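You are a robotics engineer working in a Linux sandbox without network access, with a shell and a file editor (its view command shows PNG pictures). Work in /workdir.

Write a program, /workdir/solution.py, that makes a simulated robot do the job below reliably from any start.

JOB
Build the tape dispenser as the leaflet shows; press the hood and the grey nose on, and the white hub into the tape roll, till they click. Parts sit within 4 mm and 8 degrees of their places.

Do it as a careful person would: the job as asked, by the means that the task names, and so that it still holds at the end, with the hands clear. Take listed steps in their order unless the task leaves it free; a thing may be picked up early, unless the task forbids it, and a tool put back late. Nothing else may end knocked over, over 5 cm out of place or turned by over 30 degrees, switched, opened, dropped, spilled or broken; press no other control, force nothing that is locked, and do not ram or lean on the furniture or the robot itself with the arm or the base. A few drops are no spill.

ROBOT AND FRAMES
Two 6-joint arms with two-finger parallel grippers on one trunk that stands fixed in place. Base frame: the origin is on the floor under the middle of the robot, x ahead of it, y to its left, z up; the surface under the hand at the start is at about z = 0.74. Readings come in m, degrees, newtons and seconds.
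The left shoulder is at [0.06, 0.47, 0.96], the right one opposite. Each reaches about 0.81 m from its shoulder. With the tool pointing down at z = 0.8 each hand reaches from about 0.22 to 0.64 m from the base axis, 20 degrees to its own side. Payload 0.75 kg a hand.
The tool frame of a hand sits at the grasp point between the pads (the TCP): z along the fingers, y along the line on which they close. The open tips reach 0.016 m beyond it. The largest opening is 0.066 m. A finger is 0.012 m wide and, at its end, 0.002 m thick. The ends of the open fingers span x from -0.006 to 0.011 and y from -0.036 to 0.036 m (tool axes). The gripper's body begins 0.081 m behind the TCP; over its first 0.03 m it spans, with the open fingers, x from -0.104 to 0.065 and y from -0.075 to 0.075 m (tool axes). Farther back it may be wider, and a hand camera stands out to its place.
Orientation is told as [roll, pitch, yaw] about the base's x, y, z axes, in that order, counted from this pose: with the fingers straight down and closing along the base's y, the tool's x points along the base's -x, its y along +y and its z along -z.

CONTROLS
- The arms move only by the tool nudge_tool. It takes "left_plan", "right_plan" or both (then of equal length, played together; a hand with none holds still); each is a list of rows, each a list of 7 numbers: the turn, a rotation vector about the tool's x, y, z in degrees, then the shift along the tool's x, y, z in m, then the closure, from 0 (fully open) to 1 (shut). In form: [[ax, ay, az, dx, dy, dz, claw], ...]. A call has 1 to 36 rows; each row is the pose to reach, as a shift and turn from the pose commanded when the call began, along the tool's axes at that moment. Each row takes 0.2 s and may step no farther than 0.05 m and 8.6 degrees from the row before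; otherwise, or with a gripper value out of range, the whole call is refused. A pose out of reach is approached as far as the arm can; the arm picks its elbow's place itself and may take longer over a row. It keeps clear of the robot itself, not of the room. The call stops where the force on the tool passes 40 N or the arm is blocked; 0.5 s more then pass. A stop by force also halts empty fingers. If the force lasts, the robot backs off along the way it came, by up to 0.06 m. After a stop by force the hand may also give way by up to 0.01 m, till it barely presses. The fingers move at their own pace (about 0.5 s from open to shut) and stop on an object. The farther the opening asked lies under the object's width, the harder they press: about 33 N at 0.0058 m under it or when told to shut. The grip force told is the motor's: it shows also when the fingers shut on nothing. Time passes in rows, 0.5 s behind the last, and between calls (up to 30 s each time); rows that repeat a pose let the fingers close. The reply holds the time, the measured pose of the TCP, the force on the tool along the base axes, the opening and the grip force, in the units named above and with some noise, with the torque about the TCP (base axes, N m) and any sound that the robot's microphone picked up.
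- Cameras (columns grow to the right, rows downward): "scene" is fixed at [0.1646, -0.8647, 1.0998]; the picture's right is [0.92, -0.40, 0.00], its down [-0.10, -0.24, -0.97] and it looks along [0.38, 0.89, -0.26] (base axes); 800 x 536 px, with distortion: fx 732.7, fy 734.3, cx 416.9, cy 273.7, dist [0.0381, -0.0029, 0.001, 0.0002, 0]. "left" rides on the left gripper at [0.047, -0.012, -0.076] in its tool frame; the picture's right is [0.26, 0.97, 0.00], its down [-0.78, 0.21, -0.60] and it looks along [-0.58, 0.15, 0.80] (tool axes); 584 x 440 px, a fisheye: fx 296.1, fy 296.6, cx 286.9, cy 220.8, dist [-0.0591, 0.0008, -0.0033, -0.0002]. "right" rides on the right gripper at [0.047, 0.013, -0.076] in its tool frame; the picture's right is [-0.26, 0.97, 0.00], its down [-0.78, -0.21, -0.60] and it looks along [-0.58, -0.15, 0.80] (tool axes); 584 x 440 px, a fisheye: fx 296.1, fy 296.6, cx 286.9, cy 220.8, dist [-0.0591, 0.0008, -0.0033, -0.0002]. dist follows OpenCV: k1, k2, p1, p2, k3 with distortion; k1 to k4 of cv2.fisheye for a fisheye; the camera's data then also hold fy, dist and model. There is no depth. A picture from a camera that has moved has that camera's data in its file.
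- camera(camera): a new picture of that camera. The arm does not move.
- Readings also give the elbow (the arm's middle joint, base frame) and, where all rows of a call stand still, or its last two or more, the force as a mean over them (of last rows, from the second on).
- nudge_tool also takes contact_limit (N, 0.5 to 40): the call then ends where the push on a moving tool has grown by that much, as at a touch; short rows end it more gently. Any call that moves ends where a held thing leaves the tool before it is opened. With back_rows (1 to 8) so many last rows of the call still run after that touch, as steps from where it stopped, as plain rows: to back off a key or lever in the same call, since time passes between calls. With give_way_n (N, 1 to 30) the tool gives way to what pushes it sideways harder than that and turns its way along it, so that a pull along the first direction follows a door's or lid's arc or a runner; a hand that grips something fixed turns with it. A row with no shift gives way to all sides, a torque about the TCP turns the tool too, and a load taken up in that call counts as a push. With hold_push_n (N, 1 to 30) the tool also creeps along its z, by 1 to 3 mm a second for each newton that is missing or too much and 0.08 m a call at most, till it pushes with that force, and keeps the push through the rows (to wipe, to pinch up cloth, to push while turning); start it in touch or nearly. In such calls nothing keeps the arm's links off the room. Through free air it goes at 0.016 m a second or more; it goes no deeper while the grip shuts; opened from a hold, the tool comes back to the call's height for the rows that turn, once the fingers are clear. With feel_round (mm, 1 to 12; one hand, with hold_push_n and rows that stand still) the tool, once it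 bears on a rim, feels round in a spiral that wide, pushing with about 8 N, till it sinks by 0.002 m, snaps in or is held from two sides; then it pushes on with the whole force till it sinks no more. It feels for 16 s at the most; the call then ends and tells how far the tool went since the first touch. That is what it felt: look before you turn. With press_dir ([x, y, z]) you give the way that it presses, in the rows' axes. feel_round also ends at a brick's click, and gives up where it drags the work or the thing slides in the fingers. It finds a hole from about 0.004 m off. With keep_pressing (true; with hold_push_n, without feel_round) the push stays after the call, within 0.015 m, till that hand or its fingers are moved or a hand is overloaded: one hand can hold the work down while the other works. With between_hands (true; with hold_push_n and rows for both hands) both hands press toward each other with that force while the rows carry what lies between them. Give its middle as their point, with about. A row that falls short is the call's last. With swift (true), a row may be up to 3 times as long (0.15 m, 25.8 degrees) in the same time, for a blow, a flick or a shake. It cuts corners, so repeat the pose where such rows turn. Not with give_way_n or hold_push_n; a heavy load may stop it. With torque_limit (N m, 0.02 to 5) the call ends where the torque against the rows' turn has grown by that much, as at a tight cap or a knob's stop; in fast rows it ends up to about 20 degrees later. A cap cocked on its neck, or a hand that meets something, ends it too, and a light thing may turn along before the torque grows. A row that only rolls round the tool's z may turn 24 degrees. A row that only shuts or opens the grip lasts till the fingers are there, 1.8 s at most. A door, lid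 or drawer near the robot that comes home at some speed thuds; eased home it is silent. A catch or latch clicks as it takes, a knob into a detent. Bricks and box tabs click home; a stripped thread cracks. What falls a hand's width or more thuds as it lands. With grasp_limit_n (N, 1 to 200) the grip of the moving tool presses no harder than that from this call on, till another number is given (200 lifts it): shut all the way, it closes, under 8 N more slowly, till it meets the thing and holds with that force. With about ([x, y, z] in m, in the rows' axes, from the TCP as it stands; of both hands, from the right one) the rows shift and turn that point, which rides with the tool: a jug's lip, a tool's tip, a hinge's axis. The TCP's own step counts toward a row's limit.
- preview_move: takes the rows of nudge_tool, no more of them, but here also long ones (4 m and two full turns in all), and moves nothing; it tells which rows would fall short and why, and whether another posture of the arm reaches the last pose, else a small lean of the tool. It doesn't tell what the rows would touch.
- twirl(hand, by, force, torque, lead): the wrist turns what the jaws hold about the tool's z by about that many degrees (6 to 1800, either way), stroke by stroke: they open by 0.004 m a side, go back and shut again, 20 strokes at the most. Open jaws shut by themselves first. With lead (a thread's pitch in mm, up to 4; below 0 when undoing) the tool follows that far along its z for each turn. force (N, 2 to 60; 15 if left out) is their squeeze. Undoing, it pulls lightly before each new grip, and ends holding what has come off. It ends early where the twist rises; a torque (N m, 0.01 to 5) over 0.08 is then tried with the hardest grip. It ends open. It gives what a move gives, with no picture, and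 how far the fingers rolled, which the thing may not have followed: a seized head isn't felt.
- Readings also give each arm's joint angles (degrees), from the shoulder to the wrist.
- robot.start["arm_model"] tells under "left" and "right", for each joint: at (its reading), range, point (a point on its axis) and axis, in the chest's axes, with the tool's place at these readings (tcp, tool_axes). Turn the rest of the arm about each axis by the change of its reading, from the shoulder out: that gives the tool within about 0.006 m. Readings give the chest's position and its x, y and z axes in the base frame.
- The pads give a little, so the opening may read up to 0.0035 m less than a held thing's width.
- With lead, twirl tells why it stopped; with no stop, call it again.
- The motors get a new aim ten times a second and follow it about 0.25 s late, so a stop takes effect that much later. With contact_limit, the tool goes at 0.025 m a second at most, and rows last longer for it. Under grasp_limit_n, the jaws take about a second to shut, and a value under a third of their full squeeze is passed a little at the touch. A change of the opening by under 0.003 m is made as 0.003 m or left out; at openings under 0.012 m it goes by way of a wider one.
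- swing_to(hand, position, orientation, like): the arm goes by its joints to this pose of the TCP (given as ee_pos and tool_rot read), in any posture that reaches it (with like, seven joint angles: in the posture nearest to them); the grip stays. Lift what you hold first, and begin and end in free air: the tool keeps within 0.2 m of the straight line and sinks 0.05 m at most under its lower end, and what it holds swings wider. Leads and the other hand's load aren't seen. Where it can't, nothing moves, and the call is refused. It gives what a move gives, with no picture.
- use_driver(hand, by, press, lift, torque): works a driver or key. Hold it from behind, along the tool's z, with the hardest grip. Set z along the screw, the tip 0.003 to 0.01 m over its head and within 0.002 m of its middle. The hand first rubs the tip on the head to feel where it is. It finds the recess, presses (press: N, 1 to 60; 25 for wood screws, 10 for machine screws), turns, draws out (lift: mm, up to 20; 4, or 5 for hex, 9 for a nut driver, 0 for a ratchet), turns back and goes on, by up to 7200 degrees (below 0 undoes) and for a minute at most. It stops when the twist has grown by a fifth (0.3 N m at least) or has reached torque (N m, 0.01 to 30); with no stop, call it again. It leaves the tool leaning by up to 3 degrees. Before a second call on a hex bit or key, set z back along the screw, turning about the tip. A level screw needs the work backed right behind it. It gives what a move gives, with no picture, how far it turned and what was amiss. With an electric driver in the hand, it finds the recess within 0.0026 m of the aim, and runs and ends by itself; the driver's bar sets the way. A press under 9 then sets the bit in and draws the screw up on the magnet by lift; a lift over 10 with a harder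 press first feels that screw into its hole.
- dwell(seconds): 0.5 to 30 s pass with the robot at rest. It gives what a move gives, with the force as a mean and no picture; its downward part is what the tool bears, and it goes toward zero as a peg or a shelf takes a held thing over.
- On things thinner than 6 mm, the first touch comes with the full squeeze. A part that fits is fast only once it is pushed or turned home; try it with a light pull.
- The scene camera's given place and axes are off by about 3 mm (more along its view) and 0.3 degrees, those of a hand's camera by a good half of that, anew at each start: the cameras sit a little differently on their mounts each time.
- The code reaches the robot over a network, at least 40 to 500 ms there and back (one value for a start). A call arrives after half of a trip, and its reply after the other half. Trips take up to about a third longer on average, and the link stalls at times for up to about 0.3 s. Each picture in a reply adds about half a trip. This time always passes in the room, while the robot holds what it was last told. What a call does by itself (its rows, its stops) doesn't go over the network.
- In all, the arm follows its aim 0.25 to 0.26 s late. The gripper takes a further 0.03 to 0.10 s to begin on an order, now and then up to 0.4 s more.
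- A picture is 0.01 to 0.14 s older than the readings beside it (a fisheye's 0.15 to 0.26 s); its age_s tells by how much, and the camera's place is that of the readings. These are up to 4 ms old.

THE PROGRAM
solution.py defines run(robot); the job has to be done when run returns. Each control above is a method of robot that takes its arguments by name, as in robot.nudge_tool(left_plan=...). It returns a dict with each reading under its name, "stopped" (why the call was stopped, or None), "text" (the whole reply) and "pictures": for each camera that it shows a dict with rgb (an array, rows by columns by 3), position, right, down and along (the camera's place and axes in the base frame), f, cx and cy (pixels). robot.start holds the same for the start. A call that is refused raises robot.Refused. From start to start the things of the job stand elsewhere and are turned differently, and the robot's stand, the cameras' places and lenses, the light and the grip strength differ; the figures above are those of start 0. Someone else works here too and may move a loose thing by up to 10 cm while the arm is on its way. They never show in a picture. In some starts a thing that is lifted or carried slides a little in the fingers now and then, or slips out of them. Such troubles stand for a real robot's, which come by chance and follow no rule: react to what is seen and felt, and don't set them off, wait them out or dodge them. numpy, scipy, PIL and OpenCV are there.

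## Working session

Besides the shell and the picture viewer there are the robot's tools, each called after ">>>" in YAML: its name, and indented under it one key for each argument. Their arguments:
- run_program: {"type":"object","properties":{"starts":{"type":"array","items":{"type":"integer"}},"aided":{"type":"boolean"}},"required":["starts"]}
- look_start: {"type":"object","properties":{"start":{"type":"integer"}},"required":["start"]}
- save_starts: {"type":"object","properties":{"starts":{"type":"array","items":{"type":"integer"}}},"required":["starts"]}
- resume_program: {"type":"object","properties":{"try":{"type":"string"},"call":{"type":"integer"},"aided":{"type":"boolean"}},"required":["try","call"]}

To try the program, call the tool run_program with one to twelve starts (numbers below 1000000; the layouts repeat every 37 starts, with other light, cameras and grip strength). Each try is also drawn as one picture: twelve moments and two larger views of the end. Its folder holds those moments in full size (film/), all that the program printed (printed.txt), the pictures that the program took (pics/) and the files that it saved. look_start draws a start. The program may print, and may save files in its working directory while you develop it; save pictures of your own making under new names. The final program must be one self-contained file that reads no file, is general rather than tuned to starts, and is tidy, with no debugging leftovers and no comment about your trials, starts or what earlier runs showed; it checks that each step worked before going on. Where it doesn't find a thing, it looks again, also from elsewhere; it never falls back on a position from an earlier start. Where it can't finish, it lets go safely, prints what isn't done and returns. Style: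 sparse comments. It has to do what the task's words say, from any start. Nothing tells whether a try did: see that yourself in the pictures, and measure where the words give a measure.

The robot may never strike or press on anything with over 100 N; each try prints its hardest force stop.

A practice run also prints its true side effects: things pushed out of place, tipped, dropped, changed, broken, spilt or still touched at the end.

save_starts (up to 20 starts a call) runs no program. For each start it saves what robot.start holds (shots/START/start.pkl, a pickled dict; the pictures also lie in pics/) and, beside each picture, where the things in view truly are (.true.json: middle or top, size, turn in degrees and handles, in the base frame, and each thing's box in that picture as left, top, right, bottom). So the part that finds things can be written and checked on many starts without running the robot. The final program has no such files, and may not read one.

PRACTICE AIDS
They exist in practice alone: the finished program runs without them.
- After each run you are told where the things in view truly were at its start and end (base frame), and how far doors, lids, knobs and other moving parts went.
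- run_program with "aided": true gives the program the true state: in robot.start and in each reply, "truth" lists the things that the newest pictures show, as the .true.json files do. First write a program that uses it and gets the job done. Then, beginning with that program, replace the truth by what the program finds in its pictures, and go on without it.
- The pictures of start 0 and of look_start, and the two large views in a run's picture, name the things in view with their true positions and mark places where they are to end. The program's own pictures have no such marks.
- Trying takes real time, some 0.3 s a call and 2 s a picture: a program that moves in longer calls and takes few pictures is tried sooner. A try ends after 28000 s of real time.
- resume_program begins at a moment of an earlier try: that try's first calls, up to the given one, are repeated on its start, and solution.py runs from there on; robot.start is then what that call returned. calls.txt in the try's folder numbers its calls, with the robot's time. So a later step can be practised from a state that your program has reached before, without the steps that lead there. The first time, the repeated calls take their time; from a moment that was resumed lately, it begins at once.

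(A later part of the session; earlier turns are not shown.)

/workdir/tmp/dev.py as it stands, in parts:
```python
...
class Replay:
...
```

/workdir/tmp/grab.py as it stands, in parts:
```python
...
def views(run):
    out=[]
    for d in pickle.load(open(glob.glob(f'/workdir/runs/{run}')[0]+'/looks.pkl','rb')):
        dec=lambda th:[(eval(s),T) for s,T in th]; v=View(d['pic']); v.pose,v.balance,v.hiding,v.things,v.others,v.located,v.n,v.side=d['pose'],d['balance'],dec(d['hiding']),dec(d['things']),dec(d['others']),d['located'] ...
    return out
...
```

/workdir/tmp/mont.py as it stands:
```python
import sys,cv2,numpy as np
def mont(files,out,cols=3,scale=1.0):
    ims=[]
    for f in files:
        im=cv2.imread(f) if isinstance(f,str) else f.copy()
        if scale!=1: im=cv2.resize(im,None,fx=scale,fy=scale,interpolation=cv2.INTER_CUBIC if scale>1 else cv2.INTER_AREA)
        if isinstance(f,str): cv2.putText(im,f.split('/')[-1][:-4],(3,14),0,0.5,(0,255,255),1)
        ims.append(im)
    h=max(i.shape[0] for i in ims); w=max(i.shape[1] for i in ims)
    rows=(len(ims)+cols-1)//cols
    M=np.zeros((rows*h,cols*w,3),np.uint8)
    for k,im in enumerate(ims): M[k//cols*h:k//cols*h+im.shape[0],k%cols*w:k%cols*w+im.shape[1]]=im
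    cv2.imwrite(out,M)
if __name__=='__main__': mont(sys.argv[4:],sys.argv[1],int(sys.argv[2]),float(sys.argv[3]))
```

```bash
cd /workdir/tmp && cat dev.py && ls ../runs/019_start173/pics | head -20 && time python3 rp.py 019_start173 9 14 16 53 57 87
```

```text
import sys,json,glob,pickle,os,types,time
os.environ["OMP_NUM_THREADS"]=os.environ["OPENBLAS_NUM_THREADS"]="1"
import numpy as np,cv2; cv2.setNumThreads(1)
sys.path.insert(0,'/workdir/tmp')
from mont import mont
for f in sorted(glob.glob('/workdir/src/*.py')):
    exec(compile(open(f).read(),f,'exec'),globals())
MOVES=[]
def trace(*a): print(*a)
np.set_printoptions(precision=2,suppress=True,linewidth=170)
def loadpic(f):
    c=json.load(open(f[:-4]+'.json')); c['rgb']=cv2.imread(f)[...,::-1]; return c
def show(view,things,others=(),scale=2,step=3,crop=None,gamma=0.8,sup=True):
    im=(255*(view.rgb[...,::-1]/255.)**gamma).astype(np.uint8)
    im=cv2.resize(im,None,fx=scale,fy=scale,interpolation=cv2.INTER_CUBIC)
    c=Contour(view,things,others,step)
    if c.count:
        off,mer=c.find(3); s=(mer*np.exp(-0.5*off**2/(c.noise[:,None]**2+0.09))).max(1)
        for p,k in zip(c.uv,s):
            q=((p+0.5)*scale-0.5)*16
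            cv2.circle(im,(int(q[0]),int(q[1])),14 if scale>1.5 else 8,(0,255,0) if k>0.3 else (0,0,255),-1,cv2.LINE_AA,4)
        if crop=='auto':
            lo=c.uv.min(0);hi=c.uv.max(0);m=(lo+hi)/2;h=max(hi-lo)/2+12; crop=(m[0]-h,m[1]-h,m[0]+h,m[1]+h)
    if crop is not None and not isinstance(crop,str):
        x0,y0,x1,y1=[max(0,int(v*scale)) for v in crop]; im=im[y0:y1,x0:x1]
    return np.ascontiguousarray(im)
def fmt(s): return np.r_[np.asarray(s)[:3]*1e3,np.degrees(np.asarray(s)[3:])]
def plot(series,w=420,h=260,title=''):
    im=np.full((h,w,3),255,np.uint8)
    xs=np.concatenate([s[0] for s in series]); ys=np.concatenate([s[1] for s in series])
    x0,x1,y0,y1=xs.min(),xs.max(),ys.min(),ys.max()
    f=lambda x,y:(int(20+(x-x0)/(x1-x0+1e-9)*(w-30)),int(h-15-(y-y0)/(y1-y0+1e-9)*(h-40)))
    if y0<0<y1: cv2.line(im,f(x0,0),f(x1,0),(200,200,200))
    for s,col in zip(series,[(255,0,0),(0,0,255),(0,150,0),(200,0,200),(0,150,200),(0,0,0)]*3):
        P=[f(*p) for p in zip(s[0],s[1])]
        for p in P: cv2.circle(im,p,2,col,-1)
        if len(s)>2: cv2.polylines(im,[np.array(P)],False,col)
    cv2.putText(im,f'{title} x[{x0:.2f},{x1:.2f}] y[{y0:.2f},{y1:.2f}]',(3,14),0,0.45,(0,0,0)); return im
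class EndOfLog(BaseException): pass
class Replay:
    class Refused(Exception): pass
    def __init__(self,run,stop=None):
        self.dir=glob.glob(f'/workdir/runs/{run}')[0]; D=self.D=pickle.load(open(self.dir+'/log.pkl','rb')); self.start=D['start']; self.log=D['log']; self.n=0; self.stop=stop
        self.files={c:sorted(glob.glob(f'{self.dir}/pics/*_{c}.png'),key=lambda f:int(f.split('/')[-1].split('_')[0])) for c in('scene','left','right')}; self.fill(self.start,0)
    def fill(self,r,n):
        for c,p in r.get('pictures',{}).items(): p['rgb']=cv2.imread(self.files[c].pop(0))[...,::-1]
    def __getattr__(self,name):
        def call(**kw):
            if self.n>=len(self.log) or self.n==self.stop: raise EndOfLog
            nm,k,r=self.log[self.n]; self.n+=1
            if nm!=name: print('replay diverged at',self.n,nm,name); raise EndOfLog
            r=dict(r,pictures={c:dict(p) for c,p in r.get('pictures',{}).items()}); self.fill(r,self.n); return r
        return call
000_left.json
000_left.png
000_right.json
000_right.png
000_scene.json
000_scene.png
005_left.json
005_left.png
008_left.json
008_left.png
012_left.json
012_left.png
016_left.json
016_left.png
019_left.json
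019_left.png
022_left.json
022_left.png
026_right.json
026_right.png
real	1m19.664s
user	1m19.281s
sys	0m0.268s
```

View /workdir/tmp/o.png

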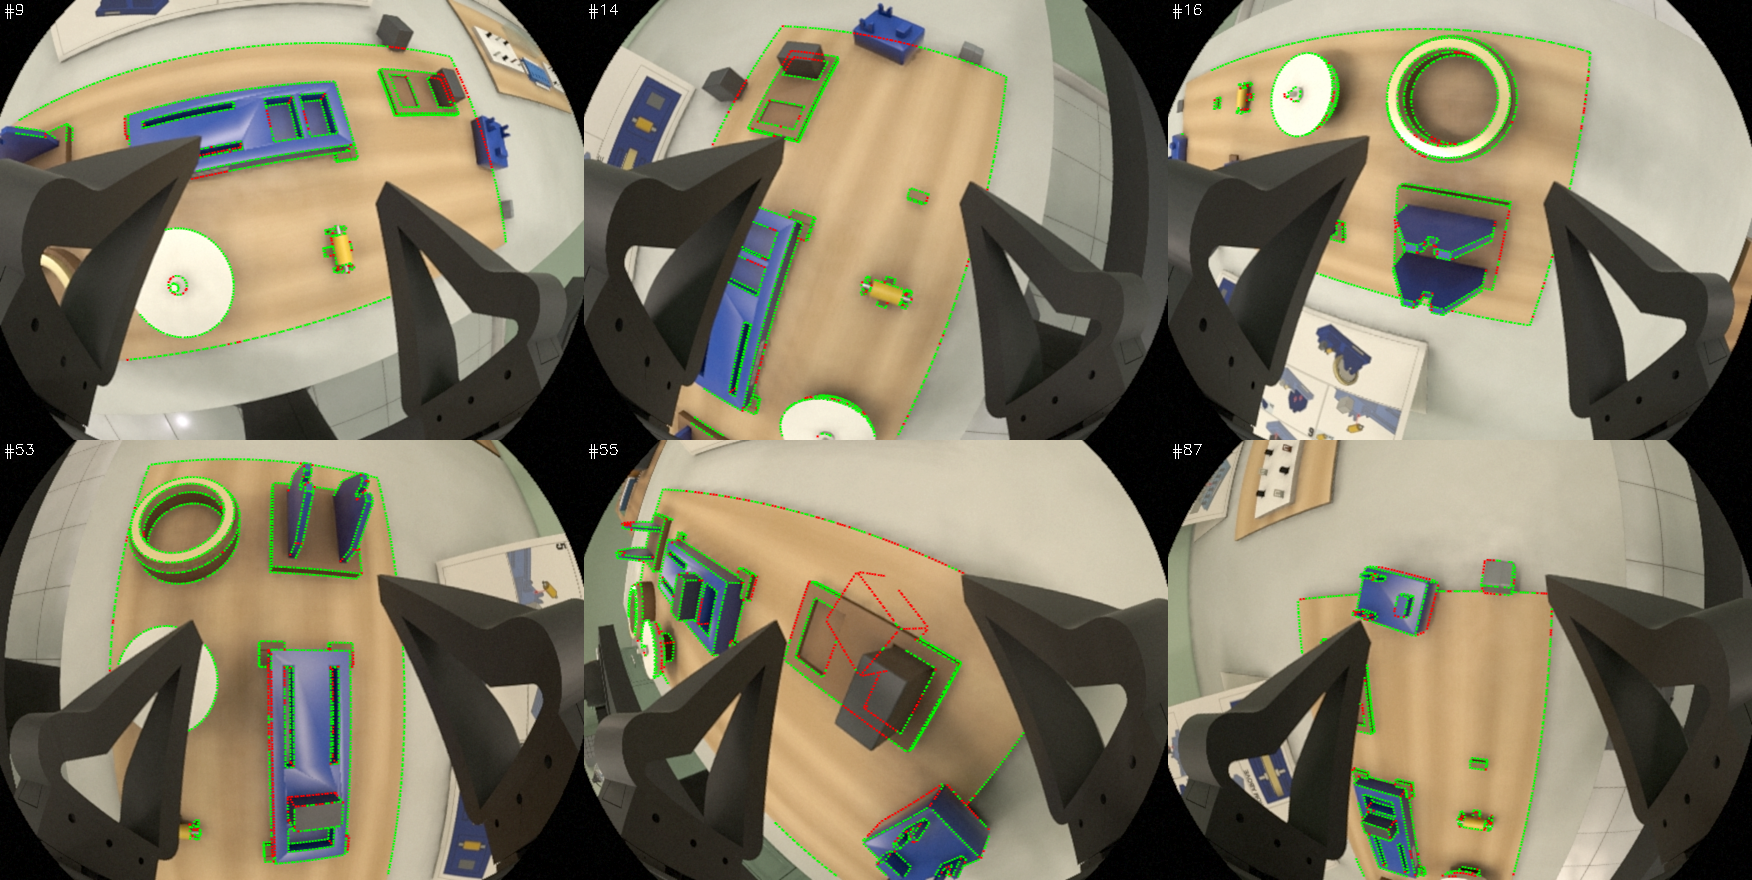

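```bash
cd /workdir/tmp && cat ../src/c_vision.py && time python3 rp.py 019_start149 22 133 136 138 158 161 163 165 168
```

```text
# ---------------------------------------------------------------- pictures

ON_A_LEVEL = np.array([1, 1, 0.03, 0.03, 0.03, 1])
PLAY = spread(0.7 * ON_A_LEVEL[:3], 0.35 * ON_A_LEVEL[3:])


class View:
    """A picture, with its lens and the pose of its camera."""

    def __init__(self, picture):
        self.focal = np.array([picture["f"], picture.get("fy", picture["f"])])
        self.middle = np.array([picture["cx"], picture["cy"]])
        self.dist = np.r_[np.array(picture.get("dist", []), float), np.zeros(5)][:5]
        self.fisheye = picture.get("model") == "fisheye"
        u, _, vt = np.linalg.svd(np.array([picture["right"], picture["down"], picture["along"]]).T)
        self.told = pose(picture["position"], u @ vt)
        self.pose = self.told
        self.rgb = np.asarray(picture["rgb"])[..., :3].astype(np.float32)
        self.size = np.array(self.rgb.shape[1::-1])
        self.hiding, self.others, self.located, self.arm = [], [], False, None
        self.balance = WOOD_TINT

    def project(self, P):
        """Pixels of points that are given in the camera's frame."""
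        k = self.dist
        if self.fisheye:
            r = np.hypot(P[..., 0], P[..., 1]) + 1e-12
            a = np.minimum(np.arctan2(r, P[..., 2]), 1.45)
            a2 = a * a
            scale = a * (1 + a2 * (k[0] + a2 * (k[1] + a2 * (k[2] + a2 * k[3])))) / r
            return P[..., :2] * scale[..., None] * self.focal + self.middle
        x, y = (np.clip(P[..., i] / np.maximum(P[..., 2], 1e-6), -1.5, 1.5) for i in (0, 1))
        r2 = x * x + y * y
        s = 1 + r2 * (k[0] + r2 * (k[1] + r2 * k[4]))
        bent = np.stack([x * s + 2 * k[2] * x * y + k[3] * (r2 + 2 * x * x),
                         y * s + k[2] * (r2 + 2 * y * y) + 2 * k[3] * x * y], -1)
        return bent * self.focal + self.middle

    def pixels(self, P):
        return self.project(apply(inv(self.pose), P))

    def rays(self, uv):
        K = np.array([[self.focal[0], 0, self.middle[0]], [0, self.focal[1], self.middle[1]], [0, 0, 1]])
        uv = np.ascontiguousarray(uv, float).reshape(-1, 1, 2)
        xy = cv2.fisheye.undistortPoints(uv, K, self.dist[:4]) if self.fisheye else cv2.undistortPoints(uv, K, self.dist)
        return unit(np.c_[xy[:, 0], np.ones(len(xy))]) @ self.pose[:3, :3].T

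    def covers(self, uv, margin=3):
        inside = np.all((uv > margin) & (uv < self.size - 1 - margin), axis=-1)
        if self.fisheye:
            inside &= np.linalg.norm(uv - self.middle, axis=-1) < 0.98 * self.focal[0] - margin
        return inside

    def sharpness(self, distance):
        return np.clip(self.focal[0] / distance / 500 - 1, 0, 1)

    def meets(self, uv, things):
        """What the pixels should show, with the hand that carries the camera."""
        return cast(self.pose[:3, 3], self.rays(uv), [*things, *((s, self.pose @ T) for s, T in self.hiding)])

    def set_balance(self, things):
        uv = np.mgrid[8:self.size[0]:16, 8:self.size[1]:16].reshape(2, -1).T.astype(float)
        uv = uv[self.covers(uv, 10)]
        tint = tints(self.sample(uv[self.meets(uv, things)[2] == WOOD]))
        tint = tint[np.abs(tint[:, 1] - WOOD_TINT[1]) < 0.25]
        if len(tint) > 12:
            self.balance = np.median(tint, 0)

    def colour_match(self, points, paints, poses):
        """How well painted points agree with the picture, under each of many poses."""
        tint = tints(cv2.GaussianBlur(self.rgb, (0, 0), 1)) - self.balance
        seen_from = (inv(self.pose) @ poses).astype(np.float32)
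        score = np.zeros(len(poses))
        for paint in np.unique(paints):
            P = points[paints == paint].astype(np.float32) @ seen_from[:, :3, :3].transpose(0, 2, 1) + seen_from[:, None, :3, 3]
            uv = self.project(P)
            like = cv2.GaussianBlur(looks_like(tint, paint).astype(np.float32) ** 2, (0, 0), 2)
            score += np.where(self.covers(uv), self.sample(uv, like), 0.25).mean(1)
        return score

    def strangeness(self, things):
        """Maps, a third in size: how far off the things should show, how unlike them the picture looks, and its tint."""
        uv = np.mgrid[1:self.size[1]:3, 1:self.size[0]:3][::-1].transpose(1, 2, 0).astype(float)
        depth, paint, inside = np.zeros(uv.shape[:2], np.float32), np.zeros(uv.shape[:2], np.uint8), self.covers(uv, 8)
        depth[inside], _, paint[inside], _ = self.meets(uv[inside], things)
        tint = (tints(self.sample(uv, cv2.blur(self.rgb, (3, 3)))) - self.balance).astype(np.float32)
        odd = cv2.erode((1 - looks_like(tint, paint)).astype(np.float32), np.ones((2, 2)))
        for ground in (WOOD, TABLE):
            bare = paint == ground
            weight = (bare * looks_like(tint, ground) ** 2).astype(np.float32)
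            for _ in range(3):
                usual = cv2.GaussianBlur(tint * weight[..., None], (0, 0), 12) / (cv2.GaussianBlur(weight, (0, 0), 12)[..., None] + 1e-9)
                off = (((tint - usual) / np.float32([0.25, 0.12, 0.1])) ** 2).sum(-1)
                weight = bare / (1 + off) ** 2
            odd[bare] = (off / (1 + off))[bare]
        return cv2.erode(depth * (paint > HIDDEN), np.ones((2, 2))), odd, tint

    def unrest(self, place, radius, things):
        """How much the colour varies, round a place, within each face that the things should show."""
        grid = np.mgrid[-1:1:36j, -1:1:36j].reshape(2, -1).T
        uv = self.pixels(place) + grid[np.hypot(*grid.T) < 1] * radius * self.focal[0] / np.linalg.norm(place - self.pose[:3, 3])
        uv = uv[self.covers(uv)]
        _, normal, paint, _ = self.meets(uv, things)
        face = np.unique(np.c_[paint, np.rint(1.5 * normal)].astype(int), axis=0, return_inverse=True)[1].ravel()
        tint = tints(self.sample(uv)) / (0.15, 0.1, 0.06)
        usual = np.array([np.median(tint[face == k], 0) for k in range(face.max() + 1)])
        off = ((tint - usual[face]) ** 2).sum(1)
        return (off / (1 + off))[paint > HIDDEN].sum() / len(grid)

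    def sample(self, uv, image=None):
        image = self.rgb if image is None else image
        flat = uv.reshape(-1, 2).astype(np.float32)
        padded = np.zeros((len(flat) // 1024 * 1024 + 1024, 2), np.float32)
        padded[:len(flat)] = flat
        out = cv2.remap(image, padded.reshape(-1, 1024, 2), None, cv2.INTER_LINEAR, borderMode=cv2.BORDER_REPLICATE)
        return out.reshape(len(padded), -1)[:len(flat)].reshape(uv.shape[:-1] + image.shape[2:])


def cast(origin, rays, things):
    """Depth, normal, paint and index of what each ray meets first among (shape, pose) pairs."""
    depth, normal = np.full(len(rays), 9.0), np.zeros((len(rays), 3))
    paint, which = np.full(len(rays), ANY), np.full(len(rays), -1)
    for index, (shape, T) in enumerate(things):
        R = T[:3, :3]
        o, d = (origin - T[:3, 3]) @ R, rays @ R
        to = shape.centres - o
        tangent2 = (to * to).sum(1) - shape.radii ** 2
        near = d @ to.T >= np.where(tangent2 > 0, np.sqrt(np.abs(tangent2)), -9)
        for k in np.flatnonzero(near.any(0)):
            rows = np.flatnonzero(near[:, k])
            t, n = shape.solids[k].cast(o, d[rows])
            nearer = t < depth[rows]
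            rows = rows[nearer]
            depth[rows], normal[rows] = t[nearer], n[nearer] @ R.T
            paint[rows], which[rows] = shape.solids[k].paint, index
    return depth, normal, paint, which


def painted_points(things, direction, low, high, each=40):
    """Some points of each paint that the things show to rays along the direction, within a box."""
    rng = np.random.default_rng(0)
    origin = (np.array(low) + high) / 2 * MM - 5 * np.array(direction)
    rays = unit(rng.uniform(low, high, (20000, 3)) * MM - origin)
    depth, _, paint, _ = cast(origin, rays, things)
    rows = np.concatenate([np.flatnonzero(paint == p)[:each] for p in np.unique(paint[paint > HIDDEN])])
    return origin + rays[rows] * depth[rows, None], paint[rows]


def flat_poses(xs, ys, yaws, z):
    """A grid of poses, from ranges in mm and degrees."""
    turns = np.array([pose(R=rot(Z * a * DEG)) for a in np.arange(*yaws)])
    places = np.array([(x, y, z) for x in np.arange(*xs) for y in np.arange(*ys)]) * MM
    poses = np.tile(turns, (len(places), 1, 1, 1))
    poses[..., :3, 3] = places[:, None]
    return poses.reshape(-1, 4, 4)


class Contour:
    """The points of the things' edges that a view should show."""

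    def __init__(self, view, things, others=(), step=4.0):
        eye = view.pose[:3, 3]
        rows = np.vstack([np.c_[apply(T, s.edges[:, :3]), (s.edges[:, 3:12].reshape(-1, 3) @ T[:3, :3].T).reshape(-1, 9),
                                s.edges[:, 12], np.full(len(s.edges), k)] for k, (s, T) in enumerate(things)])
        sight = rows[:, :3] - eye
        front1, front2 = ((rows[:, k:k + 3] * sight).sum(1) < 0 for k in (6, 9))
        crease = (rows[:, 6:9] * rows[:, 9:12]).sum(1) < 0.9
        rows = rows[(front1 != front2) | (front1 & crease)]
        uv = view.pixels(rows[:, :3])
        run = view.pixels(rows[:, :3] + rows[:, 3:6]) - uv
        length = np.linalg.norm(run, axis=1) * view.covers(uv)
        keep = np.diff(np.floor(np.cumsum(length) / step), prepend=0) > 0
        rows, uv, along = rows[keep], uv[keep], unit(run[keep])
        across = np.c_[-along[:, 1], along[:, 0]]
        self.count = 0
        if not len(rows):
            return
        P = rows[:, :3]
        beside = uv + np.array([-2.0, -0.3, 0.3, 2.0])[:, None, None] * across
        rays, met = view.rays(beside), view.meets(beside, [*things, *others])
        depth, normal, paint, which = (m.reshape((4, len(P)) + m.shape[1:]) for m in met)
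        off = ((eye + rays.reshape(4, -1, 3) * depth[..., None] - P) * normal).sum(2)

        def same(a, b):
            return (paint[a] == paint[b]) & ((which[a] < 0) | (((normal[a] * normal[b]).sum(1) > 0.9) & (np.abs(off[a] - off[b]) < 0.8 * MM)))

        distance = np.linalg.norm(P - eye, axis=1)
        own = (which[1:3] == rows[:, 13]) & (np.abs(off[1:3]) < 0.3 * MM)
        free = own | (depth[1:3] > distance - 1.5 * MM)
        keep = own.any(0) & free.all(0) & ~same(1, 2) & (paint != HIDDEN).all(0)
        clean = same(0, 1) & same(2, 3)

        # A bevelled edge shows a little inside the sharp one.
        n1, n2, bevel = rows[:, 6:9], rows[:, 9:12], rows[:, 12:13]
        mid = unit(n1 + n2)
        grazing = unit(np.cross(rows[:, 3:6], P - eye))
        grazing *= np.sign((grazing * mid).sum(1))[:, None]
        outline = ~own.all(0) | (((n1 * (P - eye)).sum(1) < 0) != ((n2 * (P - eye)).sum(1) < 0))
        P = P + bevel * (np.where(outline[:, None], grazing, mid) - mid / (mid * n1).sum(1, keepdims=True))
        blur = np.where(outline, 0.1, 0.6) * bevel[:, 0] * view.focal[0] / distance

        self.count = int(keep.sum())
        self.points, self.along, self.across = P[keep], along[keep], across[keep]
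        self.uv = view.pixels(self.points)
        self.paints = np.c_[np.where(clean, paint[1], paint[0]), np.where(clean, paint[2], paint[3])][keep]
        self.noise = np.hypot(np.where(clean, 0.4, 1.0), blur)[keep]
        self.owner = rows[keep, 13].astype(int)
        self.outline = outline[keep]
        self.view = view

    def jacobian(self, pivot):
        """Pixels across the edge for each part of a step of the things."""
        g = np.stack([((self.view.pixels(self.points + 1e-5 * a) - self.uv) * self.across).sum(1) / 1e-5 for a in (X, Y, Z)], 1)
        return np.c_[g, np.cross(self.points - pivot, g)]

    def find(self, reach):
        """Looks across each edge: offsets and merits of the likely matches."""
        s = np.arange(-reach - 3, reach + 4.0)
        lines = self.uv[:, None] + s[:, None] * self.across[:, None]
        colour = sum(self.view.sample(lines + t * self.along[:, None]) for t in (-1.2, 0, 1.2)) / 3
        slope = np.linalg.norm(colour[:, 2:] - colour[:, :-2], axis=2)
        a, b, c = slope[:, 1:-3], slope[:, 2:-2], slope[:, 3:-1]
        offset = s[3:-3] + np.clip(0.5 * (a - c) / np.minimum(a - 2 * b + c, -1e-6), -0.5, 0.5)
        contrast = b / (colour[:, 3:-3].mean(2) * 0.06 + 5)
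        merit = np.where((b >= a) & (b > c) & self.view.covers(lines[:, 3:-3]), contrast ** 2 / (1 + contrast ** 2), 0)
        tint = tints(colour) - self.view.balance
        merit *= looks_like(tint[:, :-6], self.paints[:, :1]) * looks_like(tint[:, 6:], self.paints[:, 1:])
        return offset, merit


def tints(rgb):
    """Log brightness, blue against red, green against both."""
    r, g, b = np.moveaxis(np.log(rgb + 8), -1, 0)
    return np.stack([(r + g + b) / 3, b - r, g - (r + b) / 2], -1)


def looks_like(tint, paint):
    beyond = np.maximum(np.maximum(TINTS[paint, 0] - tint, tint - TINTS[paint, 1]), 0) / TINT_DOUBT
    return 1 / (1 + (beyond ** 2).sum(-1))


def match(offset, merit, J, noise, cov, prior_step, rng):
    """The step that lays the edges on their matches, its covariance, and each edge's support."""
    reach = offset.shape[1] // 2
    blur = max(1.0, reach / 6)
    starts = [np.zeros(len(cov))]
    if reach > 4:
        table = cv2.GaussianBlur(merit.astype(np.float32), (2 * int(3 * blur) + 1, 1), blur) * blur * 2.5
        table = np.pad(np.log1p(np.minimum(table, 1) * 3), ((0, 0), (1, 1)))
        some = rng.permutation(len(J))[:250]
        root = np.linalg.cholesky(cov)
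        draws = rng.normal(size=(1500, len(cov))) * rng.uniform(0.3, 1.3, (1500, 1))
        steps = prior_step + draws @ root.T
        columns = np.clip(np.rint(steps @ J[some].T).astype(int) + reach + 1, 0, 2 * reach + 2)
        starts += list(steps[np.argsort(-table[some, columns].sum(1))[:5]])
    best = np.argsort(-merit, axis=1)[:, :5]
    offset, merit = np.take_along_axis(offset, best, 1), np.take_along_axis(merit, best, 1)
    known = np.linalg.inv(cov)
    results = []
    for step in starts:
        for width in np.r_[np.geomspace(1.5 * blur, 0.4, 9), 0.3, 0.3]:
            variance = noise ** 2 + width ** 2
            residual = offset - (J @ step)[:, None]
            like = merit * np.exp(-0.5 * residual ** 2 / variance[:, None])
            share = like / (like.sum(1, keepdims=True) + 0.15)
            info = (J * (0.25 * share.sum(1) / variance)[:, None]).T @ J + known
            step = step + np.linalg.solve(info, J.T @ (0.25 * (share * residual).sum(1) / variance) + known @ (prior_step - step))
        score = 0.25 * np.log1p(like.sum(1) / 0.15).sum() - 0.5 * (step - prior_step) @ known @ (step - prior_step)
        results.append((score, step, np.linalg.inv(info), like.max(1)))
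    return max(results, key=lambda r: r[0])[1:]


class Fit:
    """Fits things, as one rigid group, to views. The prior is a covariance of a step about the pivot.
    So many of the first things as are loose may also slide together against the rest."""

    def __init__(self, views, things, others, cov, pivot, step=4.0, rounds=3, loose=0):
        self.move, self.slide, self.cov, self.quality, self.count = HERE, HERE, cov, 0.0, 0
        rng = np.random.default_rng(0)
        prior = block_diag(cov, PLAY) if loose else cov
        for turn in range(rounds):
            moved = [(shape, self.move @ (self.slide if k < loose else HERE) @ T) for k, (shape, T) in enumerate(things)]
            contours = [c for c in (Contour(v, moved, others, step) for v in views) if c.count]
            if sum(c.count for c in contours) < 8:
                self.quality, self.count = 0.0, 0
                return
            centre = apply(self.move, pivot)
            J, home = np.vstack([c.jacobian(centre) for c in contours]), difference(HERE, self.move, centre)
            if loose:
                J = np.c_[J, np.vstack([c.jacobian(self.move[:3, 3]) * (c.owner < loose)[:, None] for c in contours])]
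                home = np.r_[home, difference(HERE, self.slide, np.zeros(3))]
            doubt = np.sqrt(np.percentile(((J @ prior) * J).sum(1), 80))
            reach = int(np.clip(2.5 * doubt / 2.5 ** turn + 3, 4, 30)) if turn < rounds - 1 else 4
            offset, merit = (np.vstack(part) for part in zip(*(c.find(reach) for c in contours)))
            change, left, support = match(offset, merit, J, np.concatenate([c.noise for c in contours]), prior, home, rng)
            self.move, self.cov = motion(change[:6], centre) @ self.move, left[:6, :6]
            if loose:
                self.slide = motion(change[6:], np.zeros(3)) @ self.slide
            self.count, self.quality = len(J), float(support.mean())


real	2m9.499s
user	2m9.066s
sys	0m0.384s
```

View /workdir/tmp/o.png

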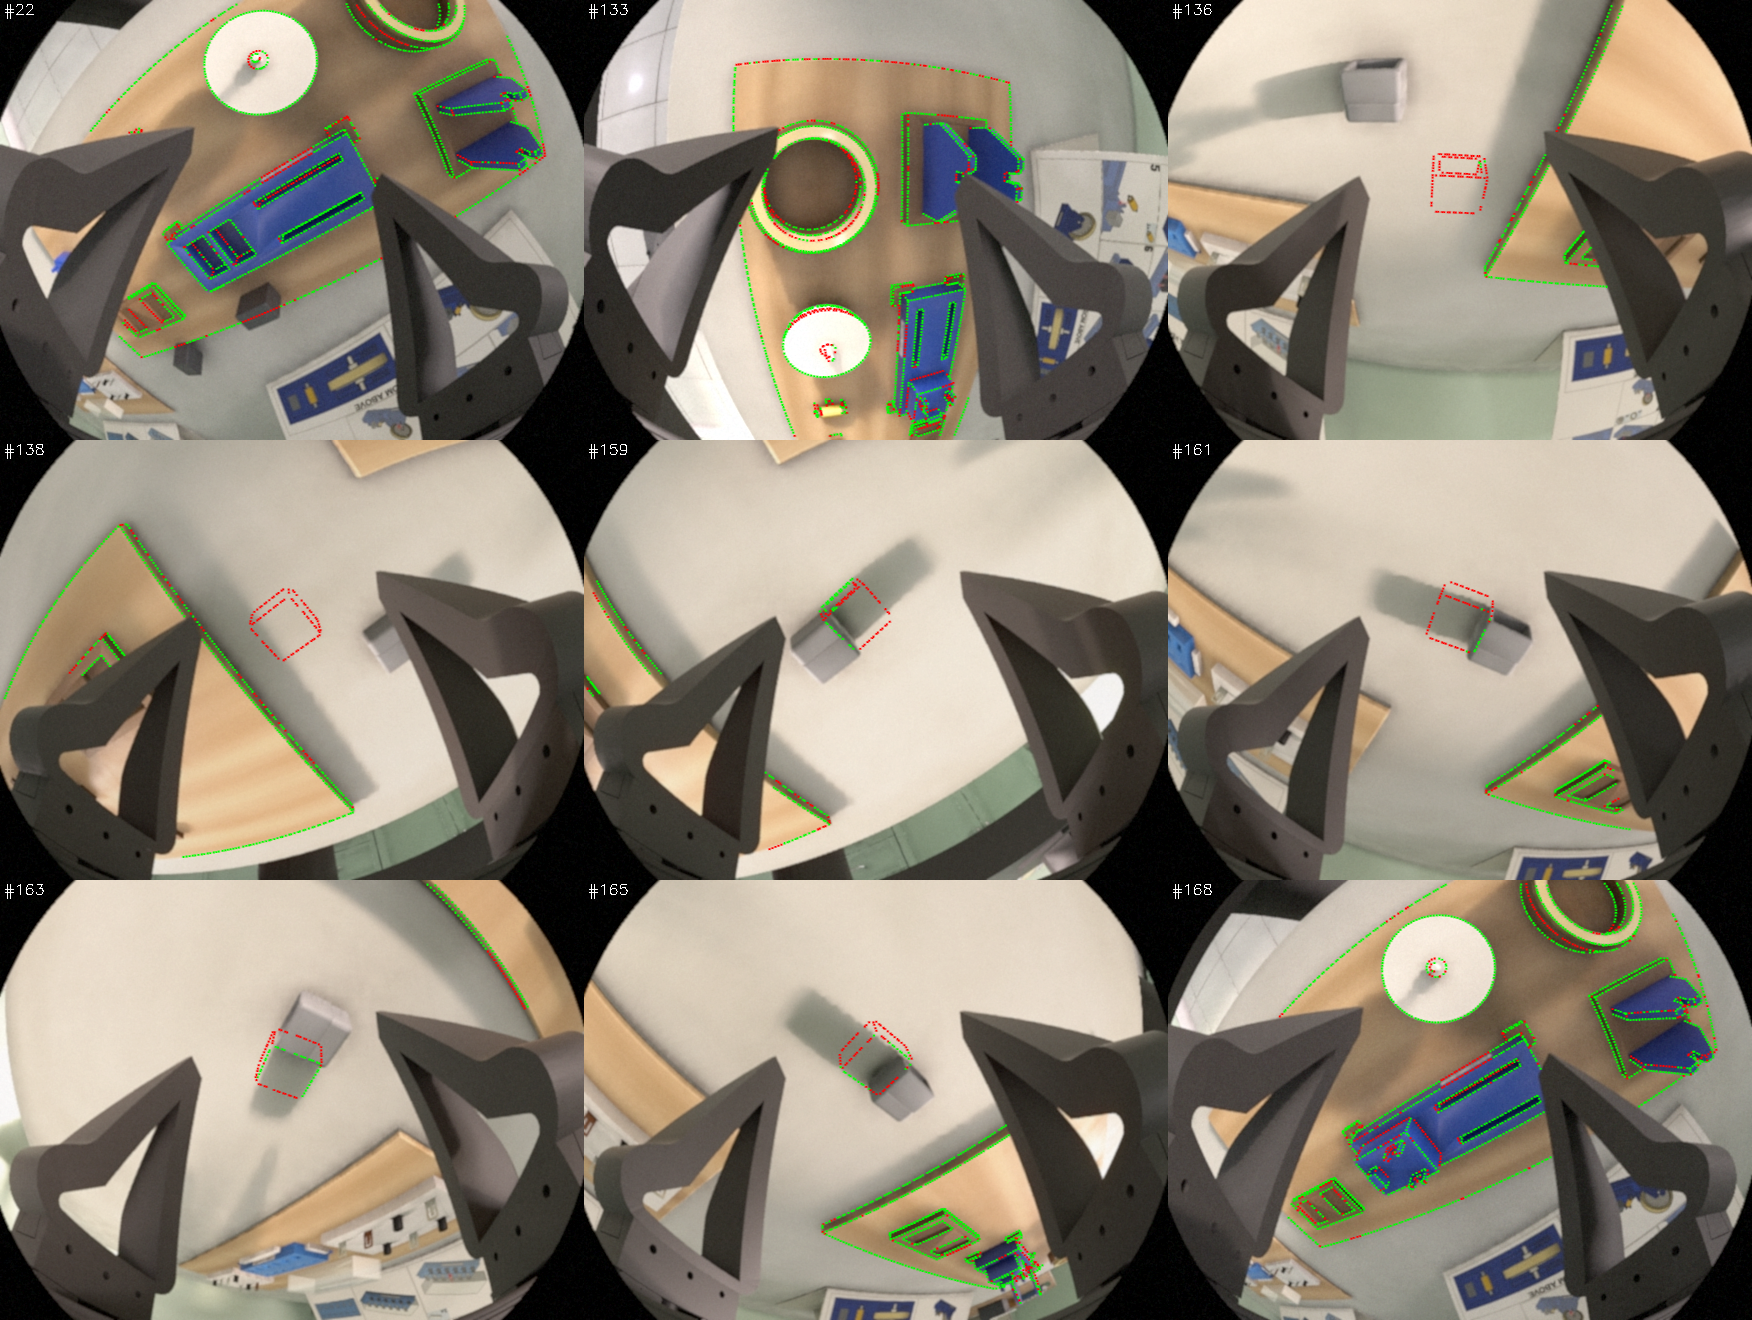

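```bash
cd /workdir/tmp && cat grabn.py lib0.py | head -80; ls ../runs/019_start173 ../runs | head -90; ls nose; du -sh ../runs; df -h /workdir | tail -1; free -g | head -2
```

```text
"""saves every nose identification and in-hand view of runs to nose/RUN.pkl"""
from dev import *
import dev,io,contextlib
class Hit(BaseException): pass
def modern(o,seen):
    if id(o) in seen: return
    seen.add(id(o))
    if isinstance(o,(list,tuple)): [modern(x,seen) for x in o]
    elif isinstance(o,dict): [modern(x,seen) for x in o.values()]
    elif type(o).__name__ in('Shape','Prism','Hull','View'): o.__class__=getattr(dev,type(o).__name__); modern(o.__dict__,seen)
def slim(v):
    w=copy.copy(v); w.rgb=v.rgb.astype(np.uint8); w.side=v.arm and v.arm.side; w.arm=None; w.fit=None; w.hiding=list(v.hiding); return w
os.makedirs('nose',exist_ok=True)
for run in sys.argv[2:]:
    R=Replay(run); G={'__name__':'x'}; exec(compile(open(R.dir+'/solution.py').read(),'sol','exec'),G); G['Recorder'].save=lambda s,**k:None
    B=G['Bench']; old,oldg,oldr=B.identify,B.fit_grip,G['Planner'].route; out=dict(ident=[],grip=[]); V={}
    def state(b): return [(p.name,p.pose) for p in b.parts],b.furniture
    def identify(b,part,place,views,likely=()):
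        f=old(b,part,place,views,likely)
        if part is b.nose: out['ident'].append(dict(n=R.n,place=place,views=[V.setdefault(id(v),(v,slim(v)))[1] for v in views],likely=list(likely),state=state(b),got=f and (f.pose,f.score,f.quality)))
        return f
    def fit_grip(b,arm,view,*a):
        before=arm.held.grip; r=oldg(b,arm,view,*a)
        if arm.held is b.nose: out['grip'].append(dict(n=R.n,view=slim(view),mount=arm.mount,before=before,after=arm.held.grip,state=state(b),gap=arm.gap))
        return r
    def route(s,part,goals):
        if part.name=='roller' : raise Hit
        return oldr(s,part,goals)
    B.identify,B.fit_grip,G['Planner'].route=identify,fit_grip,route
    try:
        with contextlib.redirect_stdout(io.StringIO()): G['run'](R)
    except (Hit,EndOfLog): pass
    modern(out,set()); pickle.dump(out,open(f'nose/{run}.pkl','wb')); print(run,len(out['ident']),len(out['grip']),R.n,flush=True)
import json,pickle,numpy as np
def things(i):
    T={}
    for c in ['scene','left','right']:
        for t in json.load(open(f'/workdir/shots/{i}/pics/000_{c}.true.json'))['things']:
            T[(t['name'],tuple(t['centre']))]=t
    return [T[k] for k in sorted(T)]
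../runs:
003_start7
004_start4
005_start17
005_start23
005_start4
005_start9
006_start17
006_start4
007_start4
008_start4
009_start4
010_start4
011_start1
011_start19
012_start4
013_start10
013_start30
013_start4
014_start0
014_start10
014_start16
014_start23
015_start0
015_start1
015_start13
015_start16
015_start23
015_start26
015_start28
015_start6
016_start1
017_start16
018_start113
018_start114
018_start116
018_start118
018_start119
018_start120
018_start122
018_start129
018_start131
018_start135
018_start140
018_start147
019_start149
019_start153
019_start160
019_start162
019_start163
019_start165
019_start167
019_start169
019_start170
019_start173
019_start175
019_start179

../runs/019_start173:
calls.txt
film
film.png
log.pkl
pics
printed.txt
solution.py
trace.txt
015_start0.pkl
015_start1.pkl
015_start13.pkl
015_start16.pkl
015_start23.pkl
015_start26.pkl
015_start28.pkl
015_start6.pkl
018_start113.pkl
018_start114.pkl
018_start116.pkl
018_start118.pkl
018_start119.pkl
018_start120.pkl
018_start122.pkl
018_start129.pkl
018_start131.pkl
018_start135.pkl
018_start140.pkl
018_start147.pkl
2.3G	../runs
/dev/vda        252G  4.4G   77G   6% /
               total        used        free      shared  buff/cache   available
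Mem:               3           0           3           0           0           3
```

```bash
cd /workdir && cat src/a_geom.py
```

```text
"""Builds the tape dispenser with two arms, guided by shape models fitted to the camera pictures."""
import contextlib
import copy
import itertools

import cv2
import numpy as np
from scipy.linalg import block_diag
from scipy.ndimage import gaussian_filter1d
from scipy.spatial import ConvexHull
from scipy.spatial.transform import Rotation

MM = 1e-3
DEG = np.pi / 180
X, Y, Z = np.eye(3)


# ---------------------------------------------------------------- poses

def unit(v):
    v = np.asarray(v, float)
    return v / np.maximum(np.linalg.norm(v, axis=-1, keepdims=True), 1e-12)


def skew(v):
    return np.array([[0, -v[2], v[1]], [v[2], 0, -v[0]], [-v[1], v[0], 0]])


def rot(v):
    angle = np.linalg.norm(v)
    if angle < 1e-12:
        return np.eye(3)
    k = skew(np.asarray(v) / angle)
    return np.eye(3) + np.sin(angle) * k + (1 - np.cos(angle)) * k @ k


def rotvec(R):
    return Rotation.from_matrix(R[:3, :3]).as_rotvec()


def pose(p=(0, 0, 0), R=None):
    T = np.eye(4)
    T[:3, 3] = p
    if R is not None:
        T[:3, :3] = R
    return T


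def inv(T):
    return pose(-T[:3, :3].T @ T[:3, 3], T[:3, :3].T)


def apply(T, P):
    return np.asarray(P) @ T[:3, :3].T + T[:3, 3]


def shifted(T, v):
    return pose(v) @ T


def motion(step, pivot):
    """The motion that turns by step[3:] about the pivot and shifts by step[:3]."""
    R = rot(step[3:])
    return pose(pivot + step[:3] - R @ pivot, R)


def difference(A, B, pivot):
    """The step whose motion about the pivot takes B to A."""
    M = A @ inv(B)
    return np.r_[apply(M, pivot) - pivot, rotvec(M)]


def blend(A, B, s):
    return motion(s * difference(B, A, A[:3, 3]), A[:3, 3]) @ A


def angle_between(a, b):
    return np.arccos(np.clip(unit(a) @ unit(b), -1, 1))


def spread(shift, turn):
    """A covariance of a step from deviations in mm and degrees."""
    return np.diag(np.r_[np.broadcast_to(shift, 3) * MM, np.broadcast_to(turn, 3) * DEG] ** 2)


# ---------------------------------------------------------------- solids

class Prism:
    """An outline with holes (mm), drawn out along the z of its frame. Bevels: lower, upper and upright edges."""

    def __init__(self, outline, lo, hi, paint, holes=(), frame=np.eye(4), bevel=0.0, spacing=1.0):
        loops = []
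        for k, loop in enumerate([outline, *holes]):
            loop = np.array(loop, float) * MM
            after = np.roll(loop, -1, 0)
            anticlockwise = np.sum(loop[:, 0] * after[:, 1] - loop[:, 1] * after[:, 0]) > 0
            loops.append(loop if anticlockwise == (k == 0) else loop[::-1])
        self.corner = np.vstack(loops)
        self.side = np.vstack([np.roll(loop, -1, 0) - loop for loop in loops])
        before = np.vstack([loop - np.roll(loop, 1, 0) for loop in loops])
        self.normal, self.normal_before = (unit(np.c_[s[:, 1], -s[:, 0], 0 * s[:, 0]]) for s in (self.side, before))
        self.lo, self.hi, self.paint, self.frame = lo * MM, hi * MM, paint, frame
        self.bevel, self.spacing = np.broadcast_to(bevel, 3) * MM, spacing * MM
        self.points = apply(frame, np.vstack([np.c_[self.corner, np.full(len(self.corner), z)] for z in (self.lo, self.hi)]))
        self.centre = (self.points.min(0) + self.points.max(0)) / 2
        self.radius = np.linalg.norm(self.points - self.centre, axis=1).max()

    def edges(self):
        """Rows of: point, run, the normals of both faces, bevel."""
        rows = []
        for c, s, n, m in zip(self.corner, self.side, self.normal, self.normal_before):
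            lines = (np.r_[c, self.lo], np.r_[s, 0], -Z), (np.r_[c, self.hi], np.r_[s, 0], Z), (np.r_[c, self.lo], Z * (self.hi - self.lo), m)
            for (a, run, other), bevel in zip(lines, self.bevel):
                length = np.linalg.norm(run)
                count = max(1, round(length / self.spacing))
                t = (np.arange(count) + 0.5) / count
                t = t[np.minimum(t, 1 - t) * length > 0.8 * self.bevel.max()] if length > 4 * self.bevel.max() else t
                rest = np.r_[(np.array([run / count, n, other]) @ self.frame[:3, :3].T).ravel(), bevel]
                rows.append(np.c_[apply(self.frame, a + t[:, None] * run), np.tile(rest, (len(t), 1))])
        return np.vstack(rows)

    def cast(self, origin, rays):
        R = self.frame[:3, :3]
        o, d = (origin - self.frame[:3, 3]) @ R, rays @ R
        to, e = self.corner - o[:2], self.side
        det = d[:, :1] * e[:, 1] - d[:, 1:2] * e[:, 0] + 1e-15
        t = (to[:, 0] * e[:, 1] - to[:, 1] * e[:, 0]) / det
        s = (d[:, 1:2] * to[:, 0] - d[:, :1] * to[:, 1]) / det
        crosses = (s >= 0) & (s < 1) & (t > 0)
        z = o[2] + t * d[:, 2:]
        wall = np.where(crosses & (z >= self.lo) & (z <= self.hi), t, np.inf)
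        first = wall.argmin(1)
        depth, normal = wall[np.arange(len(d)), first], self.normal[first]
        if not self.lo < o[2] < self.hi:
            above = o[2] >= self.hi
            cap = ((self.hi if above else self.lo) - o[2]) / (d[:, 2] + 1e-15)
            on_cap = (cap > 0) & ((crosses & (t > cap[:, None])).sum(1) % 2 == 1)
            depth = np.where(on_cap, cap, depth)
            normal[on_cap] = Z if above else -Z
        return depth, normal @ R.T

    def distance(self, P):
        P = (P - self.frame[:3, 3]) @ self.frame[:3, :3]
        dx, dy = P[:, :1] - self.corner[:, 0], P[:, 1:2] - self.corner[:, 1]
        ex, ey = self.side.T
        t = np.clip((dx * ex + dy * ey) / (ex * ex + ey * ey), 0, 1)
        flat = np.hypot(dx - t * ex, dy - t * ey).min(1)
        inside = (((dy >= 0) != (dy >= ey)) & (dx < dy * ex / (ey + 1e-15))).sum(1) % 2 == 1
        flat[inside] *= -1
        tall = np.maximum(self.lo - P[:, 2], P[:, 2] - self.hi)
        return np.hypot(np.maximum(flat, 0), np.maximum(tall, 0)) + np.minimum(np.maximum(flat, tall), 0)


class Hull:
    """The convex hull of points (mm)."""

    def __init__(self, points, paint, with_edges=False):
        self.points, self.paint, self.with_edges = np.array(points, float) * MM, paint, with_edges
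        self.hull = ConvexHull(self.points)
        self.planes = np.unique(self.hull.equations.round(6), axis=0)
        self.centre = (self.points.min(0) + self.points.max(0)) / 2
        self.radius = np.linalg.norm(self.points - self.centre, axis=1).max()

    def edges(self):
        rows = [np.zeros((0, 13))]
        for i, j in itertools.combinations(range(len(self.points) if self.with_edges else 0), 2):
            faces = np.isin(self.hull.simplices, (i, j)).sum(1) == 2
            normals = self.hull.equations[faces, :3]
            if len(normals) == 2 and normals[0] @ normals[1] < 0.95:
                run = self.points[j] - self.points[i]
                count = max(1, round(np.linalg.norm(run) / MM))
                t = (np.arange(count)[:, None] + 0.5) / count
                rows.append(np.c_[self.points[i] + t * run, np.tile(np.r_[run / count, normals.ravel(), 0], (count, 1))])
        return np.vstack(rows)

    def surface(self, spacing):
        """Points all over it, about so many mm apart."""
        points = []
        for a, b, c in self.points[self.hull.simplices]:
            n = int(np.linalg.norm([b - a, c - a, c - b], axis=1).max() / (0.7 * spacing * MM)) + 1
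            i, j = np.triu_indices(n + 1)
            points.append(a + np.outer(i, b - a) / n + np.outer(n - j, c - a) / n)
        points = np.vstack(points)
        return np.vstack([self.points, points[np.unique(np.rint(points / (spacing * MM)), axis=0, return_index=True)[1]]])

    def cast(self, origin, rays):
        closing = rays @ self.planes[:, :3].T + 1e-15
        t = -(self.planes[:, :3] @ origin + self.planes[:, 3]) / closing
        entry = np.where(closing < 0, t, -np.inf)
        near, far = entry.max(1), np.where(closing > 0, t, np.inf).min(1)
        return np.where((near < far) & (near > 0), near, np.inf), self.planes[entry.argmax(1), :3]

    def distance(self, P):
        return (P @ self.planes[:, :3].T + self.planes[:, 3]).max(1)


class Shape:
    def __init__(self, *solids):
        self.solids = solids
        self.edges = np.vstack([s.edges() for s in solids])
        self.points = np.vstack([s.points for s in solids])
        self.low, self.high = self.points.min(0), self.points.max(0)
        self.centres = np.array([s.centre for s in solids])
        self.radii = np.array([s.radius for s in solids])

    def distance(self, P, within=0.03):
        best = np.full(len(P), within)
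        near = np.linalg.norm(P[:, None] - self.centres, axis=2) < self.radii + within
        for k in np.flatnonzero(near.any(0)):
            best[near[:, k]] = np.minimum(best[near[:, k]], self.solids[k].distance(P[near[:, k]]))
        return best


def rectangle(width, length, x=0.0, y=0.0):
    return [(x + a * width / 2, y + b * length / 2) for a, b in ((-1, -1), (1, -1), (1, 1), (-1, 1))]


def circle(diameter, x=0.0, y=0.0, sides=40):
    a = np.arange(sides) * 2 * np.pi / sides
    r = diameter / (1 + np.cos(np.pi / sides))
    return np.c_[x + r * np.cos(a), y + r * np.sin(a)]


def mirrored(half):
    return list(half) + [(-a, b) for a, b in reversed(half)]


def block(width, length, lo, hi, paint, x=0.0, y=0.0, **more):
    return Prism(rectangle(width, length, x, y), lo, hi, paint, **more)
```

```bash
cd /workdir/tmp && cat > grabf.py <<'EOF'
"""saves every search (candidates) and close look (identify in inspect) of runs to find/RUN.pkl"""
from dev import *
import dev,io,contextlib
class Hit(BaseException): pass
def modern(o,seen):
    if id(o) in seen: return
    seen.add(id(o))
    if isinstance(o,(list,tuple)): [modern(x,seen) for x in o]
    elif isinstance(o,dict): [modern(x,seen) for x in o.values()]
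    elif type(o).__name__ in('Shape','Prism','Hull','View'): o.__class__=getattr(dev,type(o).__name__); modern(o.__dict__,seen)
def slim(v):
    w=copy.copy(v); w.rgb=v.rgb.astype(np.uint8); w.side=v.arm and v.arm.side; w.arm=None; w.fit=None; w.hiding=list(v.hiding); return w
os.makedirs('find',exist_ok=True)
for run in sys.argv[2:]:
    R=Replay(run); G={'__name__':'x'}; exec(compile(open(R.dir+'/solution.py').read(),'sol','exec'),G); G['Recorder'].save=lambda s,**k:None
    F=G['Finder']; oldc,oldi,oldr=F.candidates,F.inspect,G['Planner'].route; out=dict(search=[],inspect=[]); V={}
    def state(b): return [(p.name,p.pose) for p in b.parts],list(b.furniture),[b.parts.index(p) for p in b.built]
    def vs(views): return [V.setdefault(id(v),(v,slim(v)))[1] for v in views]
    def candidates(f,part):
        b=f.bench; d=dict(n=R.n,k=b.parts.index(part),views=vs(f.views),state=state(b)); r=oldc(f,part); d['got']=[(x.pose,x.score) for x in r]; out['search'].append(d); return r
    def inspect(f,part,guesses=(),turn=0.0):
        b=f.bench; d=dict(k=b.parts.index(part),state=state(b),before=part.pose,likely=list(guesses)); m=len(f.views); r=oldi(f,part,guesses,turn)
        d.update(n=R.n,views=vs(f.views[m:]),got=part.pose); out['inspect'].append(d); return r
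    def route(s,part,goals):
        if part.name=='roller' : raise Hit
        return oldr(s,part,goals)
    F.candidates,F.inspect,G['Planner'].route=candidates,inspect,route
    try:
        with contextlib.redirect_stdout(io.StringIO()): G['run'](R)
    except (Hit,EndOfLog): pass
    modern(out,set()); pickle.dump(out,open(f'find/{run}.pkl','wb')); print(run,len(out['search']),len(out['inspect']),R.n,flush=True)
EOF
(python3 grabf.py x 019_start173 019_start160 019_start162 019_start163 019_start165 019_start167 018_start113 018_start114 018_start116 018_start118 018_start119 018_start120 > g1.log 2>&1 &) ; (python3 grabf.py x 019_start149 019_start153 019_start169 019_start170 019_start175 019_start179 018_start122 018_start129 018_start131 018_start135 018_start140 018_start147 > g2.log 2>&1 &); cat ni.py | head -30; cat nv.py | head -30
```

```text
"""current identify on all saved nose cases"""
from nb import *
for run in RUNS[int(sys.argv[1])::2]:
    D=load(run); G=true_pose(run)
    near=[e for e in D['ident'] if e['likely']][0]; far=min([e for e in D['ident'] if not e['likely']][:3],key=lambda e:np.linalg.norm(e['place']-G[:3,3]))
    s=run[-8:]
    for e in (near,far):
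        b=bench_for(e); t=time.time(); f=b.identify(b.nose,e['place'],e['views'],e['likely'])
        s+=f" | {tuple(map(float,err(f.pose,G)))} score {f.score:.2f} lead {f.lead:.2f} q {f.quality:.2f} {time.time()-t:.1f}s"
    print(s,flush=True)
from dev import *
import lib0
def load(run):
    D=pickle.load(open(f'nose/{run}.pkl','rb'))
    for e in D['ident']:
        for v in e['views']: v.rgb=v.rgb.astype(np.float32)
    for e in D['grip']: e['view'].rgb=e['view'].rgb.astype(np.float32)
    for v in [v for e in D['ident'] for v in e['views']]+[e['view'] for e in D['grip']]:
        for sh,T in v.hiding+v.others:
            for so in sh.solids:
                if so.paint==12: so.paint=11
    return D
def truth(run):
    i=int(run.split('start')[1])%37
    T=lib0.things(i); n=[t for t in T if 'nose' in t['name']]; b=[t for t in T if t['name']=='dispenser base'][0]
    if not n: return None
    n=n[0]; return (np.array(n['centre'])-[b['centre'][0],b['centre'][1],0.749])*1e3,n['yaw'],n['tilt']
def crop(v,place,r=0.03,size=300,things=None):
    uv=v.pixels(place); h=r*v.focal[0]/np.linalg.norm(place-v.pose[:3,3]); s=size/(2*h)
    M=np.array([[s,0,size/2-s*uv[0]],[0,s,size/2-s*uv[1]]])
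    im=cv2.warpAffine((255*(v.rgb[...,::-1]/255.)**0.8).astype(np.uint8),M,(size,size),flags=cv2.INTER_CUBIC)
    for th,col in things or []:
        c=Contour(v,th,[],2.0)
        if c.count:
            for p in c.uv:
                q=(M@np.r_[p,1])*16; cv2.circle(im,(int(q[0]),int(q[1])),12,col,-1,cv2.LINE_AA,4)
    return im
def desc(T):
    z=T[:3,2]; return f"{(T[:3,3]*1e3).round(1)} zaz {np.degrees(np.arctan2(z[1],z[0])):.0f} tilt {np.degrees(np.arccos(z[2])):.0f} up {T[2,:3].round(2)}"
if __name__=='__main__':
```

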